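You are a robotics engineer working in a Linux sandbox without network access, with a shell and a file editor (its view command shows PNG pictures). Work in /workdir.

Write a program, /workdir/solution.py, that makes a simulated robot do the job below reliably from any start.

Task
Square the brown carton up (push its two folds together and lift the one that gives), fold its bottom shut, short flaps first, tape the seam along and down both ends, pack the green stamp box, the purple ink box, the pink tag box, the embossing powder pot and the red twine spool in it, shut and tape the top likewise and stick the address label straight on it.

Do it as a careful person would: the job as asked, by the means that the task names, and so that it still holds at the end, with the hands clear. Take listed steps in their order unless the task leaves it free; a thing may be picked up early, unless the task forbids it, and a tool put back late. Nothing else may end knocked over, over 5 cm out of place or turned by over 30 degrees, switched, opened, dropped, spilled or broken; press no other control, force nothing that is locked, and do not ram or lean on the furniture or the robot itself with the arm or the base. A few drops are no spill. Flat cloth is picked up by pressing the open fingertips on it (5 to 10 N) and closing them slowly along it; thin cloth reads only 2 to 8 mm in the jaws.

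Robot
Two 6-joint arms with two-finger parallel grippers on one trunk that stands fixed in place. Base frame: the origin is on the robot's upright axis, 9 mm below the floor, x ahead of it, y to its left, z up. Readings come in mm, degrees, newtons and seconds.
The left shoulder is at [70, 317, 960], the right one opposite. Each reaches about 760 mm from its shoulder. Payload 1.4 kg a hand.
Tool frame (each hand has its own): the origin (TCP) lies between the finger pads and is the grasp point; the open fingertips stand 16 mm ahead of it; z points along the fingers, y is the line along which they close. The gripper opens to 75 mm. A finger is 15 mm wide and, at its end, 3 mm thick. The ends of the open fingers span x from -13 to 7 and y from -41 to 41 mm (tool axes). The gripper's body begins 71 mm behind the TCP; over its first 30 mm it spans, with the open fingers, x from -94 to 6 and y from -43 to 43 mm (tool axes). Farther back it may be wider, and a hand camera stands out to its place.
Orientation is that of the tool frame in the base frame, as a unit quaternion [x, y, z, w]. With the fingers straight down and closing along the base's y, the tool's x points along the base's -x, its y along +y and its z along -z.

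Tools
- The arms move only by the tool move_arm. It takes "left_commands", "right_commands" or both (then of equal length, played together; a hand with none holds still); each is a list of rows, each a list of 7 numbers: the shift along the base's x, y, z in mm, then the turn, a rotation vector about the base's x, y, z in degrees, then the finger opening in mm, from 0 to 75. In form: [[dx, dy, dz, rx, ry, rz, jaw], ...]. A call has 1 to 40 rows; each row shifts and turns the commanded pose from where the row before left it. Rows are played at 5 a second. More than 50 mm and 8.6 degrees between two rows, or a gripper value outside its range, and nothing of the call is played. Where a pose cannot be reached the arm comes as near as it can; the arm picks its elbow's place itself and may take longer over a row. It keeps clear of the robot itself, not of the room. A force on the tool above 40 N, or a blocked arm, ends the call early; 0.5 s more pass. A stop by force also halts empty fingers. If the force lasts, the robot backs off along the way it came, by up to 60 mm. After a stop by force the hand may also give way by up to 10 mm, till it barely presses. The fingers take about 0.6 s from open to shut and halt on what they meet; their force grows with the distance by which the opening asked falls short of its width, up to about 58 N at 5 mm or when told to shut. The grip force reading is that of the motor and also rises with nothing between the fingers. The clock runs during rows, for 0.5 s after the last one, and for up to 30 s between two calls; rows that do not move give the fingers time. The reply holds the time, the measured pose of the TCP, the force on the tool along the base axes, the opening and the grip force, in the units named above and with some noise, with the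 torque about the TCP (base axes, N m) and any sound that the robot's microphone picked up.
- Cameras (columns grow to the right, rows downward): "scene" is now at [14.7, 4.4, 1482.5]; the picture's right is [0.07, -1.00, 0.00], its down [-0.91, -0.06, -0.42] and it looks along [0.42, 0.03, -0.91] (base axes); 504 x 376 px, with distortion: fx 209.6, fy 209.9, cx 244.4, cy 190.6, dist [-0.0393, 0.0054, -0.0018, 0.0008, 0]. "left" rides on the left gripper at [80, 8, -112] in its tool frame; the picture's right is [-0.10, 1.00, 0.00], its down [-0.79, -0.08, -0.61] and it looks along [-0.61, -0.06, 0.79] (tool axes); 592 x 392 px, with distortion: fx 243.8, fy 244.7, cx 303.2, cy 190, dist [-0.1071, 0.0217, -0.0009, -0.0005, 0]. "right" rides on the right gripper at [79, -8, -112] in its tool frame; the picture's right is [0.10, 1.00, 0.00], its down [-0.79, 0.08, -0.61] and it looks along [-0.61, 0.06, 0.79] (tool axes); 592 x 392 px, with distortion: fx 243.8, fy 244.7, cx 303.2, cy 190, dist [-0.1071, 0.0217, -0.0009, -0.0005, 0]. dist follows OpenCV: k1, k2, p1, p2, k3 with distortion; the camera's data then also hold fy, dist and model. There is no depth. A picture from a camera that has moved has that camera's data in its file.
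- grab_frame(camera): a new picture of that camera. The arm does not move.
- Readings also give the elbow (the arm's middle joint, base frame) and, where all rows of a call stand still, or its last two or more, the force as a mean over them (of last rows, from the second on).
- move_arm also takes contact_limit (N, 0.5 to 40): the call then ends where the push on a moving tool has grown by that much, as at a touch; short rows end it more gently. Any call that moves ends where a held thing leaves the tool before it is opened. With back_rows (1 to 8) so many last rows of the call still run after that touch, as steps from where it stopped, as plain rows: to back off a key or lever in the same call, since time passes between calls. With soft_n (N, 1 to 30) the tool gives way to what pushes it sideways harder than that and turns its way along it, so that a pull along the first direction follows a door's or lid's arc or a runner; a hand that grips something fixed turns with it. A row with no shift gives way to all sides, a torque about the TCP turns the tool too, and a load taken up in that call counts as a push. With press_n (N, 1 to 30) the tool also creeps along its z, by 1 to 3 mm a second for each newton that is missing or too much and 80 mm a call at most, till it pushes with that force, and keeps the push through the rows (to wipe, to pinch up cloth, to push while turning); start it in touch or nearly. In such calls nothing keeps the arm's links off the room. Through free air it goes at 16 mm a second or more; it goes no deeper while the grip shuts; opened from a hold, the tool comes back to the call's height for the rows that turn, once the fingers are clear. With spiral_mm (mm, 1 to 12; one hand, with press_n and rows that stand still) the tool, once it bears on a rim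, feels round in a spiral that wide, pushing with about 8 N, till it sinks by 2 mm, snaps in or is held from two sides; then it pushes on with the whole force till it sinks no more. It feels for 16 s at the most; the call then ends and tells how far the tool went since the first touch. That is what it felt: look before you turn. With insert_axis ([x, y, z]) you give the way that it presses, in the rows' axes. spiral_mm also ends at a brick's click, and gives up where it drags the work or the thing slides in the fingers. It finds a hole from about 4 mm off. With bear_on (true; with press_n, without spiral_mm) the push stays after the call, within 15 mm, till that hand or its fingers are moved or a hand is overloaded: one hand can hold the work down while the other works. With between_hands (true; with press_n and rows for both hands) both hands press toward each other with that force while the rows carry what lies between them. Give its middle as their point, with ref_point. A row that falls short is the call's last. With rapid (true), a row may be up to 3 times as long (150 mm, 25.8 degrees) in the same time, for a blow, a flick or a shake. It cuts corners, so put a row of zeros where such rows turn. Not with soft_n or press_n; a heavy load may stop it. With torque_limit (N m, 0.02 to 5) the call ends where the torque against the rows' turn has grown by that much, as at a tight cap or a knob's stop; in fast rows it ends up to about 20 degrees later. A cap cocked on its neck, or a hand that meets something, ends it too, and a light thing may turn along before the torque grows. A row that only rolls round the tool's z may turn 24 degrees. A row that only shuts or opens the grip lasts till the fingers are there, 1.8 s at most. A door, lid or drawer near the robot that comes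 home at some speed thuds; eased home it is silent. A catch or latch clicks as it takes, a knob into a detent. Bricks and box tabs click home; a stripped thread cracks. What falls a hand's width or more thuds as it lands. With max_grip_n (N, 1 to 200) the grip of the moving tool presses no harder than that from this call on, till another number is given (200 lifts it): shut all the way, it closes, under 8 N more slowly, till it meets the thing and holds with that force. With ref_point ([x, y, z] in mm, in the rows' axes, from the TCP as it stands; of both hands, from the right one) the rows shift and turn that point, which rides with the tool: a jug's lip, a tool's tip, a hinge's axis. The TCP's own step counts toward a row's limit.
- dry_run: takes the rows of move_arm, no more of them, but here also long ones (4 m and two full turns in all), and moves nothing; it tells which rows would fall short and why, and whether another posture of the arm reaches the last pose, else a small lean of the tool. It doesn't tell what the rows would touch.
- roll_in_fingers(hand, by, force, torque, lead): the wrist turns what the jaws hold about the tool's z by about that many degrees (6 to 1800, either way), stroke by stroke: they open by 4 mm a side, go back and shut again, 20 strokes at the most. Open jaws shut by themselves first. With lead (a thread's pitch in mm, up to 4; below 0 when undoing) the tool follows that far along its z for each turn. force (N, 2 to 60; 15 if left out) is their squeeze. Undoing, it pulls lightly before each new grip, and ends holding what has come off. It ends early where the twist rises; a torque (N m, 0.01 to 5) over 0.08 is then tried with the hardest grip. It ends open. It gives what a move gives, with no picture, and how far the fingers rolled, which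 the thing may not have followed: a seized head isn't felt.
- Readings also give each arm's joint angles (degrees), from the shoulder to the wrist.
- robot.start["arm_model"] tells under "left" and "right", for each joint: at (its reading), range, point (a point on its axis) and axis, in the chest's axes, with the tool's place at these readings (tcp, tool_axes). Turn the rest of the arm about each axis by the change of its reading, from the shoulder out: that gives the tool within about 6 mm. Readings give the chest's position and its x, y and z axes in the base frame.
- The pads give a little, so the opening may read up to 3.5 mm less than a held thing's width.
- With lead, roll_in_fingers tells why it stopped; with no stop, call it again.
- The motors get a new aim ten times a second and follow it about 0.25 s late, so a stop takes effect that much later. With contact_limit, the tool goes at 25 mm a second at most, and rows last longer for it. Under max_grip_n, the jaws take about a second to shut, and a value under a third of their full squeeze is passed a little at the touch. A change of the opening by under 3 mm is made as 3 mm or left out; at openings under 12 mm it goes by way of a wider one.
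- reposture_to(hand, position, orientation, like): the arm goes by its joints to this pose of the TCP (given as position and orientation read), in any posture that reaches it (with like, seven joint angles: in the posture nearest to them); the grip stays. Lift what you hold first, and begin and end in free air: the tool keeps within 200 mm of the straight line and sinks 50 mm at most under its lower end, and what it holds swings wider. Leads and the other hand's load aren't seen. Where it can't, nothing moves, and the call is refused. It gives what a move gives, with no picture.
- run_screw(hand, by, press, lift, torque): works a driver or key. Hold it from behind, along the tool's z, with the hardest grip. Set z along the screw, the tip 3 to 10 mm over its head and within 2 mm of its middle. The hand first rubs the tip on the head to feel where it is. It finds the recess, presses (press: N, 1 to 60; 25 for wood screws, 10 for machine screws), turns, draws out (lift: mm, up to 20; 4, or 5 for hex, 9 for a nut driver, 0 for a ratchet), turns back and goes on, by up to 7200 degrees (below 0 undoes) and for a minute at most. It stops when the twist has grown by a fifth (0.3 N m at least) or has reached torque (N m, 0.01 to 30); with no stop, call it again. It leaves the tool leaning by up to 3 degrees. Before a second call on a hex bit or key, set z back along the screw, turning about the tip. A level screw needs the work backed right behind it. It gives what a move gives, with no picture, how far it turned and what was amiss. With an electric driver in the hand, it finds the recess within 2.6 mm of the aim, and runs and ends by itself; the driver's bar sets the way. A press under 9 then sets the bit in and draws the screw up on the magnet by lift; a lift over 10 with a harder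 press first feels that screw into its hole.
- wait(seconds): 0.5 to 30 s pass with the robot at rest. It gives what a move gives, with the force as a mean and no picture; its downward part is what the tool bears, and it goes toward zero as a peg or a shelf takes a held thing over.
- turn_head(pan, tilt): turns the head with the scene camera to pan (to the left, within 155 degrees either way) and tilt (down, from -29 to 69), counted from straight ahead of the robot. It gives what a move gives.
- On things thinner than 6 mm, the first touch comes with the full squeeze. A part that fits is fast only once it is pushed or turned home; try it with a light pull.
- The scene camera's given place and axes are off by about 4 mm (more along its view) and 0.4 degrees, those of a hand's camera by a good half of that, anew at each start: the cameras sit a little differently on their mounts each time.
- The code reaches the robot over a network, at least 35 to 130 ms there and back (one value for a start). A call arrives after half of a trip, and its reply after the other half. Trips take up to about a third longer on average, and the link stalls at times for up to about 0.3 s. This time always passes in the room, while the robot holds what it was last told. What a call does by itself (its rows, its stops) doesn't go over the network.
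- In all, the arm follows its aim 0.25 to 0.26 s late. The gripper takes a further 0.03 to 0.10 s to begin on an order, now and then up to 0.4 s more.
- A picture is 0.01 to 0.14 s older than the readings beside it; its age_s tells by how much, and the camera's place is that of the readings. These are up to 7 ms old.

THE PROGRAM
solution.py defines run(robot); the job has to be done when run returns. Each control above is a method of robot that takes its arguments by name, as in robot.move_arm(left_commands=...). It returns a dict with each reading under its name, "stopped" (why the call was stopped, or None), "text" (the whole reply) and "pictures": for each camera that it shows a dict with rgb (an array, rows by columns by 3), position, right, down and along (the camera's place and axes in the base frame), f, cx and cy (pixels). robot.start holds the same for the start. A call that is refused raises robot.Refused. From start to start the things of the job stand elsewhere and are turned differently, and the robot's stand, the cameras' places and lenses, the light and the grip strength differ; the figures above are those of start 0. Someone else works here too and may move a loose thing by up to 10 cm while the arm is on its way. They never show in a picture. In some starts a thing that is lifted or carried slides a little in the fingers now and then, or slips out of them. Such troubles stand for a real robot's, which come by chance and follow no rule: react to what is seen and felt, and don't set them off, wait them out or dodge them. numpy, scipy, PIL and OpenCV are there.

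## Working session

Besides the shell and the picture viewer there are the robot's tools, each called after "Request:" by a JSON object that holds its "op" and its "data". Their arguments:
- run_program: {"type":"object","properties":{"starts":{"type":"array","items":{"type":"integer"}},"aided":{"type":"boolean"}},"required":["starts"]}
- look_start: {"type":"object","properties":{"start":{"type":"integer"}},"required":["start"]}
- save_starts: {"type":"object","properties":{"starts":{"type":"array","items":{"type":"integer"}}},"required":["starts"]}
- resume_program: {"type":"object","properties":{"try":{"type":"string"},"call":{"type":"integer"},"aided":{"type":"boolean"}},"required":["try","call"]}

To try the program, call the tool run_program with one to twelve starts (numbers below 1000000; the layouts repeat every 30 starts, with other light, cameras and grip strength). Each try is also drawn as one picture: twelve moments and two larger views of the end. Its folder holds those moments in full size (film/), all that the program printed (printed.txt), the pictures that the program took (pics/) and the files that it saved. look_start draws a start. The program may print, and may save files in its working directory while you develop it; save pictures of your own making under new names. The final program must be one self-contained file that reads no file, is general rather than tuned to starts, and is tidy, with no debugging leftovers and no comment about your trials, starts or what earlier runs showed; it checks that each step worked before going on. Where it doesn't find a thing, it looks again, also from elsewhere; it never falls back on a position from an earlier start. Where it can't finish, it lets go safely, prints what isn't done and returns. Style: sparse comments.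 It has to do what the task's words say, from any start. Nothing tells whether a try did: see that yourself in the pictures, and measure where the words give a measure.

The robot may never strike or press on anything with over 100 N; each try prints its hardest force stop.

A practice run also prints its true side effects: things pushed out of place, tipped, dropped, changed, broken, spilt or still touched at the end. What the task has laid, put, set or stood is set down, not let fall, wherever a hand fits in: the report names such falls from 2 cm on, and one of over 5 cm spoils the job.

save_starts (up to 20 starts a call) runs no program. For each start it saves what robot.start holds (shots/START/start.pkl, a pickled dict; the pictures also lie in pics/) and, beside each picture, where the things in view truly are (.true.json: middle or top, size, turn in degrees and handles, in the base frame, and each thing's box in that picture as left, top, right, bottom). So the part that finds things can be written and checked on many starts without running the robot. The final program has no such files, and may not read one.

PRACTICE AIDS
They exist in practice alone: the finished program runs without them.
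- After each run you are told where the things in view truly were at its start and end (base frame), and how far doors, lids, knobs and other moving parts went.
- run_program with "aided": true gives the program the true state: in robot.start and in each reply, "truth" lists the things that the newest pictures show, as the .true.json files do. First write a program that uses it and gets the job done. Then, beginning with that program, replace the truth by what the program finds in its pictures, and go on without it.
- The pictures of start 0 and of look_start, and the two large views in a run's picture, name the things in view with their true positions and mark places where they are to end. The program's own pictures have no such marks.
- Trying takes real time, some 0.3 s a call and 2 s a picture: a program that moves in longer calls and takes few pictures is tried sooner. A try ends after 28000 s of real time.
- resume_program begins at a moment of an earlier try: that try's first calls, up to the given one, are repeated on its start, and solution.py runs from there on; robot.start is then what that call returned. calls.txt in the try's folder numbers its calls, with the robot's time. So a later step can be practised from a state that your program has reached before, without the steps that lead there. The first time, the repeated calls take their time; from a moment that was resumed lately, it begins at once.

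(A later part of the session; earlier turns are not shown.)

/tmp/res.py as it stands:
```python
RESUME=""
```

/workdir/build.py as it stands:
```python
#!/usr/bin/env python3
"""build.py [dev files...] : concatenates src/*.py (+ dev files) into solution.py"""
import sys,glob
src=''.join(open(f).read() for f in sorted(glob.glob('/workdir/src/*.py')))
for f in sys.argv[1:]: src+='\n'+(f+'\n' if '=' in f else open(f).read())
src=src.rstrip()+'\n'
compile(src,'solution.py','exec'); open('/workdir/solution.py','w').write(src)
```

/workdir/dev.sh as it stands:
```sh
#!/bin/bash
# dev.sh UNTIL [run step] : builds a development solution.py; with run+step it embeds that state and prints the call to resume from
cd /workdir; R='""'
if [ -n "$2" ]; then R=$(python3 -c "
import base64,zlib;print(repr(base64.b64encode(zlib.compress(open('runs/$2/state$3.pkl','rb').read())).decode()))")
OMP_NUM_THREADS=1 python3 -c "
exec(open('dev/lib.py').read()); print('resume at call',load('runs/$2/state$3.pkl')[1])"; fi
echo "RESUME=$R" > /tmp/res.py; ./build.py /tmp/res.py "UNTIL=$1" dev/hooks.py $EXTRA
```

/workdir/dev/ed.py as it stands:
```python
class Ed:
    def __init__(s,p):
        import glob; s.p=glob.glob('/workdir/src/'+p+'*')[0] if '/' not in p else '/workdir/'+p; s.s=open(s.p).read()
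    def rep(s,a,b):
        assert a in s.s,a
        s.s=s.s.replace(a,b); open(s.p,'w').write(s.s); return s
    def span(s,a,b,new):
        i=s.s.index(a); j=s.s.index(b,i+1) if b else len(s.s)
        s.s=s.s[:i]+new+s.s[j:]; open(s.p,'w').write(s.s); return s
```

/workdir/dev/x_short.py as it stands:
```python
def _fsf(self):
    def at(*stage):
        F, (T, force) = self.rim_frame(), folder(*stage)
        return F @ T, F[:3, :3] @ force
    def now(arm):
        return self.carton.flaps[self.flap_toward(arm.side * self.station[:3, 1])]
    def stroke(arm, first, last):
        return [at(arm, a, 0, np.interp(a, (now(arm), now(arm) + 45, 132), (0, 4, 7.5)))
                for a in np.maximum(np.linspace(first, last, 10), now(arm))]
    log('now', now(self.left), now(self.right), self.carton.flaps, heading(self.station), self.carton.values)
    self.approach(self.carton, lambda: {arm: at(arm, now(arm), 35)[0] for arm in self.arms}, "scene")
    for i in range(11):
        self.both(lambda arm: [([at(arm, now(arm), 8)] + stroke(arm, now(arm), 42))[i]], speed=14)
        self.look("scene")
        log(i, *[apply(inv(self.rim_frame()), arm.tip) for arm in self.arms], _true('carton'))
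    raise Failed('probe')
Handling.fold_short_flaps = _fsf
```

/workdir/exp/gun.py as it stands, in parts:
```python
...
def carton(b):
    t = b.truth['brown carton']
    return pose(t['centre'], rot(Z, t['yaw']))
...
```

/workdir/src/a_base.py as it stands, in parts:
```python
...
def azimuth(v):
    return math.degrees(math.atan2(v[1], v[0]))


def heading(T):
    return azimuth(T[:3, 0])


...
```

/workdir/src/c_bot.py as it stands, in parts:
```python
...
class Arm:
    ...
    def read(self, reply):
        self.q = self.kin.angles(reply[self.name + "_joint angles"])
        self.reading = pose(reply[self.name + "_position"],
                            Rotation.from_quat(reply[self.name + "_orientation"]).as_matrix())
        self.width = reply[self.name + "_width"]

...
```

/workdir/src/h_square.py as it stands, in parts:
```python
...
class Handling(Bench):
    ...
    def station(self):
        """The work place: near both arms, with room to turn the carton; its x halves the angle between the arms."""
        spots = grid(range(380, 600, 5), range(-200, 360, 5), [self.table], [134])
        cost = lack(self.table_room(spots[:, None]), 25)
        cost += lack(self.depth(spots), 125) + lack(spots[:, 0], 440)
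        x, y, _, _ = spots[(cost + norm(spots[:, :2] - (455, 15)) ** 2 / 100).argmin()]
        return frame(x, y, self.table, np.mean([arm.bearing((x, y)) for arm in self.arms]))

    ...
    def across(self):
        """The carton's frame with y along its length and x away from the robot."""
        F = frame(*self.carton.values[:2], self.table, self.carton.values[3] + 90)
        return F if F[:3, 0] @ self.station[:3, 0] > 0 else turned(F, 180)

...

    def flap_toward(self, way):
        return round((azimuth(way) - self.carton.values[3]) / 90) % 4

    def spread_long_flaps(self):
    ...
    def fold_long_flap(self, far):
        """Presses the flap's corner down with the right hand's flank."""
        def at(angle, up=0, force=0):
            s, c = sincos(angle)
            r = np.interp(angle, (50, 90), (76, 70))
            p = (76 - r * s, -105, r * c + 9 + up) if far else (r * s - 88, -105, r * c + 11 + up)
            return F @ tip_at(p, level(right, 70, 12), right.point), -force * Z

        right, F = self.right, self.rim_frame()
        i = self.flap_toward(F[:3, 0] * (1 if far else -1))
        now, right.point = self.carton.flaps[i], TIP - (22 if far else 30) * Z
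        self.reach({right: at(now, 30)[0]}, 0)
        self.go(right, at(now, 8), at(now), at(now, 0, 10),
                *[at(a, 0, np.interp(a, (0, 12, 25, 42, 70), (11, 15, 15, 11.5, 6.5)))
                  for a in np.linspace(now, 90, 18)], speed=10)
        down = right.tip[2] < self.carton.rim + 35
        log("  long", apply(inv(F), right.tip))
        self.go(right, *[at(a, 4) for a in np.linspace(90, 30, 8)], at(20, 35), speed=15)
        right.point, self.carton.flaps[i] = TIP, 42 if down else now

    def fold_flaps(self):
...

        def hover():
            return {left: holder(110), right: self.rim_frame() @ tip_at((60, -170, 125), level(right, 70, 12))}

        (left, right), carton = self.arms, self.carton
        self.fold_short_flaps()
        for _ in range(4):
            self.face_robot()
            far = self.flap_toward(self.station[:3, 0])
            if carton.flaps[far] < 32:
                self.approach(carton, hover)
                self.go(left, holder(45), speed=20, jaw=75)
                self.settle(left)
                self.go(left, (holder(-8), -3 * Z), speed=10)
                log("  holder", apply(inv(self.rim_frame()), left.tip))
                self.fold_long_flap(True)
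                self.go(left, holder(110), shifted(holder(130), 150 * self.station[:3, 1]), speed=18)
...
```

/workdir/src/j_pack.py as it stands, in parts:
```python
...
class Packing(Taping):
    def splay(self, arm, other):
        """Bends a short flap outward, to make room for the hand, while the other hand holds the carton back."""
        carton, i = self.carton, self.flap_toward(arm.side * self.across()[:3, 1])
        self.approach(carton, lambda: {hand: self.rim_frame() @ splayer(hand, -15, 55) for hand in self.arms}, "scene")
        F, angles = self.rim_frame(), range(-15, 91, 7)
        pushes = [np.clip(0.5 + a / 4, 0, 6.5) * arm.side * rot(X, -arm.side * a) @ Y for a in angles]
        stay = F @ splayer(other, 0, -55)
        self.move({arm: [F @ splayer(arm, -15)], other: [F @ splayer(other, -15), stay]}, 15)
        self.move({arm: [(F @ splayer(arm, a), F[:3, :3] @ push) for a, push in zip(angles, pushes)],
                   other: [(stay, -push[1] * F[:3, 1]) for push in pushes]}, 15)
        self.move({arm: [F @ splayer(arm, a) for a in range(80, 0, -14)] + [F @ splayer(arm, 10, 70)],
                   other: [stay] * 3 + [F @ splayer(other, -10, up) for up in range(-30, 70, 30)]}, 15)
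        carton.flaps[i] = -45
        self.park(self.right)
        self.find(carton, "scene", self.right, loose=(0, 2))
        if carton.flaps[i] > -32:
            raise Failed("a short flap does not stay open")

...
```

```bash
cd /workdir && ls; ls runs | tail -15 | tr '\n' ' '; ls runs/099_start210 | head; ls runs/098_start169 | head -5; ls runs/094_start160 | head -5; du -sh runs; grep -n "straddle" src/h_square.py | wc -l; grep -n "self.slide_at(F), True" src/h_square.py; python3 -c "
import math
x,y=450,130
print((math.degrees(math.atan2(y-300,x-60))+math.degrees(math.atan2(y+300,x-60)))/2)"
```

```text
__pycache__
build.py
crop.py
dev
dev.sh
exp
fake.py
final.py
last.sh
mk.sh
mont.py
old
pics
runs
shots
solution.py
src
start0
v
098_start169 098_start173 098_start174 099_start201 099_start202 099_start203 099_start204 099_start205 099_start206 099_start207 099_start208 099_start209 099_start210 099_start211 099_start212 15G	runs
7
204:        start, slide, gives = opening(), self.slide_at(F), True
12.120219346409316
```

```bash
cd /workdir && ls -la runs/099_start210 runs/099_start209 | head -20; du -s runs/* | sort -n | tail -5; for d in runs/*; do [ -f $d/state1.pkl ] && echo -n "$(basename $d) "; done; echo; df -h /workdir | tail -1
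```

```text
runs/099_start209:
total 24
drwxr-xr-x   2 agent agent 12288 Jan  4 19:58 .
drwxr-xr-x 267 agent agent 12288 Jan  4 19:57 ..

runs/099_start210:
total 16
drwxr-xr-x   2 agent agent  4096 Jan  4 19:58 .
drwxr-xr-x 267 agent agent 12288 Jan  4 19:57 ..
168108	runs/063_start30
172744	runs/062_start61
173928	runs/088_start157
182404	runs/062_start27
198176	runs/073_start47
049_start0 049_start10 049_start11 049_start14 049_start6 049_start9 050_start13 050_start15 050_start24 051_start19 051_start2 051_start20 051_start22 051_start23 051_start7 052_start18 052_start20 052_start23 052_start9 056_start31 056_start32 056_start37 056_start48 056_start49 056_start52 058_start52 059_start52 060_start31 060_start32 060_start37 060_start48 060_start49 060_start52 062_start27 062_start28 062_start29 062_start30 062_start33 062_start34 062_start35 062_start36 062_start61 062_start67 063_start27 063_start28 063_start29 063_start30 063_start33 063_start35 063_start38 063_start67 066_start29 066_start39 066_start40 066_start41 066_start42 066_start43 066_start44 066_start45 067_start27 067_start41 067_start42 068_start27 068_start41 068_start42 069_start43 069_start46 073_start27 073_start42 073_start43 073_start47 073_start50 073_start51 073_start53 073_start54 073_start55 073_start56 074_start54 075_start46 075_start47 075_start54 075_start56 075_start70 075_start72 075_start75 075_start84 076_start47 076_start56 076_start91 076_start92 076_start93 076_start94 076_start95 076_start96 078_start127 078_start128 078_start134 085_start137 085_start138 085_start139 085_start140 085_start141 085_start142 085_start143 085_start144 085_start145 085_start146 088_start156 088_start157 
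/dev/vda        252G   16G   66G  20% /
```

```bash
cd /workdir && python3 - <<'E'
exec(open('/workdir/dev/ed.py').read())
e=Ed('h_')
e.rep('''    def flap_toward(self, way):
        return round((azimuth(way) - self.carton.values[3]) / 90) % 4
''','''    def flap_toward(self, way):
        return round((heading(self.across()) + azimuth(way) - self.carton.values[3]) / 90) % 4
''')
e.rep("self.flap_toward(arm.side * self.station[:3, 1])","self.flap_toward(arm.side * Y)")
e.rep("self.flap_toward(F[:3, 0] * (1 if far else -1))","self.flap_toward(X if far else -X)")
e.rep("self.flap_toward(self.station[:3, 0])","self.flap_toward(X)")
Ed('j_').rep("self.flap_toward(arm.side * self.across()[:3, 1])","self.flap_toward(arm.side * Y)")
E
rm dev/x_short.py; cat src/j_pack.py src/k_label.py
```

```text
# ---------------------------------------------------------------- packing

FLOOR = 7


def grasps_of(thing):
    """Poses of the tool in the thing's frame, each with the width gripped and a price for being awkward."""
    length, width, height = np.ptp(thing.corners, axis=0)
    ways = [(0, width, 0)] + [(90, length, 40)] * bool(width + 5 < length < 68)
    return [(tip_at(max(height - 20, 5) * Z, rot(Z, turn) @ rot(Y, tilt) @ DOWN), span, price + ((tilt - 8) / 8) ** 2)
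            for turn, span, price in ways for tilt in range(-45, 26, 5)]


def likenesses(thing):
    return thing.frame @ frame(0, 0, 0, np.arange(0, 360, thing.period or 15))


def splayer(arm, angle, up=0):
    s, c = sincos(angle)
    return tip_at((-20, arm.side * (100 + 55 * s), 55 * c + up), slanted(0, 80 - 5 * arm.side))


def slots(across, places, leans):
    """Where a thing may be let go in the carton, tilted with the hand so that the wrist clears the far flap."""
    return [pose((across, side * along, 0), rot(Y, -lean) @ rot(Z, turn))
            for along in places for side in (1, -1) for lean in leans for turn in (90, -90)]


class Packing(Taping):
    def splay(self, arm, other):
        """Bends a short flap outward, to make room for the hand, while the other hand holds the carton back."""
        carton, i = self.carton, self.flap_toward(arm.side * Y)
        self.approach(carton, lambda: {hand: self.rim_frame() @ splayer(hand, -15, 55) for hand in self.arms}, "scene")
        F, angles = self.rim_frame(), range(-15, 91, 7)
        pushes = [np.clip(0.5 + a / 4, 0, 6.5) * arm.side * rot(X, -arm.side * a) @ Y for a in angles]
        stay = F @ splayer(other, 0, -55)
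        self.move({arm: [F @ splayer(arm, -15)], other: [F @ splayer(other, -15), stay]}, 15)
        self.move({arm: [(F @ splayer(arm, a), F[:3, :3] @ push) for a, push in zip(angles, pushes)],
                   other: [(stay, -push[1] * F[:3, 1]) for push in pushes]}, 15)
        self.move({arm: [F @ splayer(arm, a) for a in range(80, 0, -14)] + [F @ splayer(arm, 10, 70)],
                   other: [stay] * 3 + [F @ splayer(other, -10, up) for up in range(-30, 70, 30)]}, 15)
        carton.flaps[i] = -45
        self.park(self.right)
        self.find(carton, "scene", self.right, loose=(0, 2))
        if carton.flaps[i] > -32:
            raise Failed("a short flap does not stay open")

    def prices(self, thing, poses, picking):
        """For each grasp and each of these poses, how awkward it is to pick the thing up or to set it down there."""
        left, rows = self.left, []
        solids = self.obstacles(thing, self.tray, self.carton) + self.carton.solids[:4] + self.carton.solids[5::2]
        crowding = lack(clearance(carried(poses, as_balls(thing.corners)), solids), 7)
        for grasp, width, awkward in grasps_of(thing):
            q, margin = left.kin.solve(poses @ grasp)
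            room = left.room(q, solids, jaw=min(width + 22 * picking, 75))
            rows.append(lack(room, 7) + 3 * lack(margin, 7) + (0 if picking else awkward + crowding))
        return np.array(rows)

    def plan_transfer(self, thing, targets, onward=0):
        """The cheapest way to take the thing to one of these poses: price, pick, grasp, width and target."""
        alike = likenesses(thing)
        picks, places = self.prices(thing, alike, True), self.prices(thing, targets, False) + onward
        totals = picks.min(1) + places.min(1)
        i = totals.argmin()
        return totals[i], alike[picks[i].argmin()], *grasps_of(thing)[i][:2], targets[places[i].argmin()]

    def pick(self, thing, targets, onward=0):
        left = self.left

        def hover():
            self.plan = _, pick, grasp, width, _ = self.plan_transfer(thing, targets, onward)
            left.jaw, self.turn = min(width + 22, 75), heading(pick) - heading(thing.frame)
            return {left: shifted(pick @ grasp, 75 * Z + 25 * (pick @ grasp)[:3, 0])}

        self.approach(thing, hover, left, jaw=None)
        *_, grasp, width, target = self.plan
        log("  plan", thing.name, _[0], to_rotvec(grasp[:3, :3] @ DOWN.T), apply(inv(self.across()), target[:3, 3]))
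        T = turned(thing.frame, self.turn) @ grasp
        self.go(left, shifted(T, 38 * Z), speed=18)
        self.settle(left)
        if not (self.go(left, T, speed=8) and -5 < self.grip(left, 0, max_grip_n=10) - width < 3):
            self.grip(left, min(width + 22, 75))
            self.go(left, shifted(T, 85 * Z), speed=12)
            raise Failed(f"the {thing.name} cannot be gripped")
        log("  gripped", left.width, apply(inv(T), left.pose[:3, 3]))
        left.hold(thing, grasp @ pose(apply(inv(T), left.pose[:3, 3]) * (1, 0, 1)))
        self.origin = T @ inv(grasp)
        self.go(left, shifted(T, 90 * Z), speed=16)
        return target

    def set_down(self, target):
        left, thing, width = self.left, self.left.thing, self.left.width
        T = target @ left.grasp
        above = shifted(T, 50 * Z + 35 * target[:3, 2] * (1, 1, 0))
        start = left.goal
        self.go(left, above, speed=16)
        self.settle(left, times=1)
        self.go(left, shifted(T, 8 * Z), (T, -1.2 * Z), speed=7)
        log("  set", left.pose[:3, 3] - T[:3, 3], left.width)
        if left.pose[2, 3] > T[2, 3] + 12:
            self.go(left, above, start, speed=12)
            self.gauge(left, "scene", left)
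            raise Failed(f"the {thing.name} cannot be set down")
        left.release()
        self.grip(left, min(width + 12, 75))
        self.go(left, T, above, start, speed=14)
        thing.values = vec(*target[:2, 3], apply(target, thing.corners)[:, 2].min(), heading(target))

    def put(self, target):
        self.reach({self.left: shifted(target @ self.left.grasp, 90 * Z)})
        self.set_down(target)

    def spare_spots(self, thing):
        """Poses on the tray and to its right where a thing may be set down for a better hold of it."""
        steps = grid(range(-255, 256, 30), range(-285, 286, 30), [0], range(0, 360, 30))
        on_tray = (abs(carried(frame(*steps.T), as_balls(thing.corners))[..., :2]) < (81, 134)).all((1, 2))
        spots = self.tray.frame @ frame(*(steps + np.outer(on_tray, (0, 0, 6, 0))).T)
        p = spots[:, :3, 3]
        beside = (abs(steps[:, :2]) > (140, 194)).any(1) & (self.depth(p) > 50)
        beside &= (p - self.tray.values[:3]) @ self.edge[:3, 1] < 60
        near = (abs(norm((p - self.left.kin.base)[:, :2]) - 370) < 125) & (norm(p - self.carton.values[:3]) > 170)
        return np.concatenate([spots[near & (on_tray | beside)], [thing.frame]])

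    def stow(self, waiting):
        """Packs the first of the waiting goods that isn't hemmed in by another."""
        def hover():
            T = slot @ left.grasp
            return {left: self.across() @ shifted(T, vec(-0.4 * T[0, 3], 0, 205))}

        left = self.left
        if left.thing:
            self.put(self.origin)
        for thing in waiting:
            if thing.lost:
                self.search(thing)
        thing = min(waiting, key=lambda thing: self.prices(thing, likenesses(thing), True).min() > 150)
        targets = self.across() @ [shifted(T, (FLOOR - apply(T, thing.corners)[:, 2].min()) * Z)
                                   for T in waiting[thing]]
        direct = self.plan_transfer(thing, targets)[0]
        if direct > 80 and (abs(apply(inv(self.across()), thing.values[:3])) < (HALF_WIDTH, HALF_LENGTH, 40)).all():
            del waiting[thing]
            return
        if direct > 25:
            spots, places = self.spare_spots(thing), self.prices(thing, targets, False).min(1, keepdims=True)
            onward = np.min([self.prices(thing, turned(spots, yaw), True) + places for yaw in (0, 180)], (0, 1))
            if self.plan_transfer(thing, spots, onward)[0] < direct - 15:
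                self.put(self.pick(thing, spots, onward))
        slot = inv(self.across()) @ self.pick(thing, targets)
        self.approach(self.carton, hover, "scene", self.right)
        self.set_down(self.across() @ slot)
        thing.fit(self.look(left), 20, 20)
        del waiting[thing]

    def pack(self):
        def crowding(F):
            tips = carried(F, grid((-76, 0, 76), [160], [50], [0]))
            return lack(np.min([norm(tips[..., :2] - thing.values[:2]).min(-1) for thing in self.goods], 0), 125) / 8

        left, right = self.arms
        poses = [(arm, splayer(arm, angle, up)) for arm in self.arms for angle, up in ((-15, 55), (90, 0))]
        poses += [(left, slot @ tip_at(20 * Z, rot(Y, 10) @ DOWN)) for slot in slots(0, [64], [10])[::3]]
        place = self.best_place(poses, left.bearing(self.station[:3, 3]), crowding)
        yaw = self.carton.values[3]
        self.face(yaw + wrap(heading(place) + 90 - yaw, 180), place[:3, 3], (14, 6))
        self.insist(self.splay, left, right)
        self.insist(self.splay, right, left)
        far = slots(49, (40, 48, 56), (20, 24))
        middle, ends = slots(-3, (0, 8), (7, 10, 13)), slots(-3, (64, 72), (7, 10, 13))
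        waiting = dict(zip(self.goods, (far, far, ends, ends, middle)))
        while waiting:
            self.insist(self.stow, waiting)
        self.things = [thing for thing in self.things if thing not in self.goods]


# ---------------------------------------------------------------- the label

LABEL_END, PINCH = -57, 17
LAYING = (-20, 66), (-24, 58), (-32, 44), (-39, 28), (-43, 14), (-44, 8)


def pincher(arm, along, up, dip, swing):
    """Fingers above and below the label's end, swung to the arm's inner side in the plane of their pads."""
    return tip_at((along, 0, up), level(arm, 0, dip) @ rot(Y, -swing))


class Labelling(Packing):
    def laying(self, along, up):
        return pincher(self.right, along, up, 30, self.swing)

    def label_spot(self):
        return self.along() @ pose((0, -35, 2))

    def dab(self, x, y, up, force=0):
        return self.label_spot() @ tip_at((x, y, up), slanted(-90, 60)), -force * Z

    def take_label(self):
        """Pinches the end that stands out over the feeder, peels the label off and holds it over the carton."""
        def at(along, up, dip=44):
            return feeder.frame @ pincher(right, LABEL_END + along, up, dip, self.swing)

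        def cost(swing):
            poses = [pincher(right, LABEL_END + along, up, dip, swing)
                     for along, up, dip in ((-15, 80, 48), (-15, 0, 48), (PINCH, 0, 44))]
            q, margin = right.kin.solve(feeder.frame @ poses)
            room = right.room(q, self.obstacles(feeder), jaw=30)
            return lack(room.min(), 22) + lack(margin.min(), 12) + (swing / 5) ** 2

        def hover():
            self.swing = min(range(-20, 31, 2), key=cost)
            log("  swing", self.swing, cost(self.swing))
            return {right: at(-15, 80, 48)}

        (left, right), feeder = self.arms, self.feeder
        self.approach(feeder, hover, "scene", right, jaw=30)
        self.go(right, at(-15, 0, 48), speed=15)
        self.settle(right)
        self.go(right, at(PINCH, 0), speed=6)
        self.grip(right, 0, max_grip_n=200)
        pinch = LABEL_END + PINCH
        right.hold(Thing("address label", label_shape, feeder.values, 8),
                   pincher(right, pinch, 0, -11, self.swing), pinch * X)
        self.go(right, at(PINCH + 3, 20), at(PINCH + 14, 45), at(PINCH + 32, 80), at(PINCH + 32, 125), speed=7)
        self.approach(self.carton, lambda: {right: self.label_spot() @ self.laying(-20, 105),
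                                            left: self.dab(30, 70, 150)[0]}, "scene", left)
        if self.gauge(right, "scene", left, droop=8) < 0.2:
            right.release()
            raise Failed("the label does not come off the feeder")

    def stick_label(self):
        """Lays the label down from its far end on; the left hand pins it, and presses it on all over."""
        self.insist(self.take_label)
        (left, right), label, dab, F = self.arms, self.right.thing, self.dab, self.label_spot()
        lies = self.laying(*LAYING[0]) @ inv(right.grasp)
        F = F @ inv(frame(0, lies[1, 3], 0, azimuth(lies[:3, 1]) - 90))
        self.go(right, F @ self.laying(-20, 85), speed=10)
        self.settle(right)
        self.go(right, *[F @ self.laying(*stage) for stage in LAYING], speed=4)
        self.go(left, dab(25, 0, 30), speed=25)
        self.go(left, dab(25, 0, 2), dab(25, 0, 0, 5), speed=8)
        right.release()
        self.grip(right, 12)
        self.go(right, F @ self.laying(-85, 10), speed=5)
        self.go(right, F @ self.laying(-130, 60), speed=20)
        dabs = [dab(x, y, *stage) for x, y in grid((42, 0, -42), (-23, 23))
                for stage in ((12,), (1,), (0, 5), (0, 5), (1,), (12,))]
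        self.go(left, dab(25, 0, 1), dab(25, 0, 12), *dabs, speed=14)
        self.go(left, dab(30, 150, 90))
        self.park()
        self.find(self.carton, "scene")
        label.values = vec(*self.label_spot()[:3, 3], heading(self.along()))
        self.find(label, "scene", right)
        lies = inv(self.along()) @ label.frame
        log("  label", lies[:3, 3], heading(lies))
        if abs(heading(lies)) > 8 or (abs(apply(lies, label.corners)) > (END, HALF_WIDTH + 5, 10)).any():
            raise Failed("the label does not lie straight on the carton")
```

```bash
cd /workdir && find runs -maxdepth 2 \( -name 'f[0-9][0-9][0-9]_*.pkl' -o -name 'g[0-9][0-9][0-9].pkl' -o -name 'f[0-9][0-9][0-9]_*.jpg' \) -path 'runs/0[4-7]*' -delete; du -sh runs; ./dev.sh 9
```

```text
5.5G	runs
```

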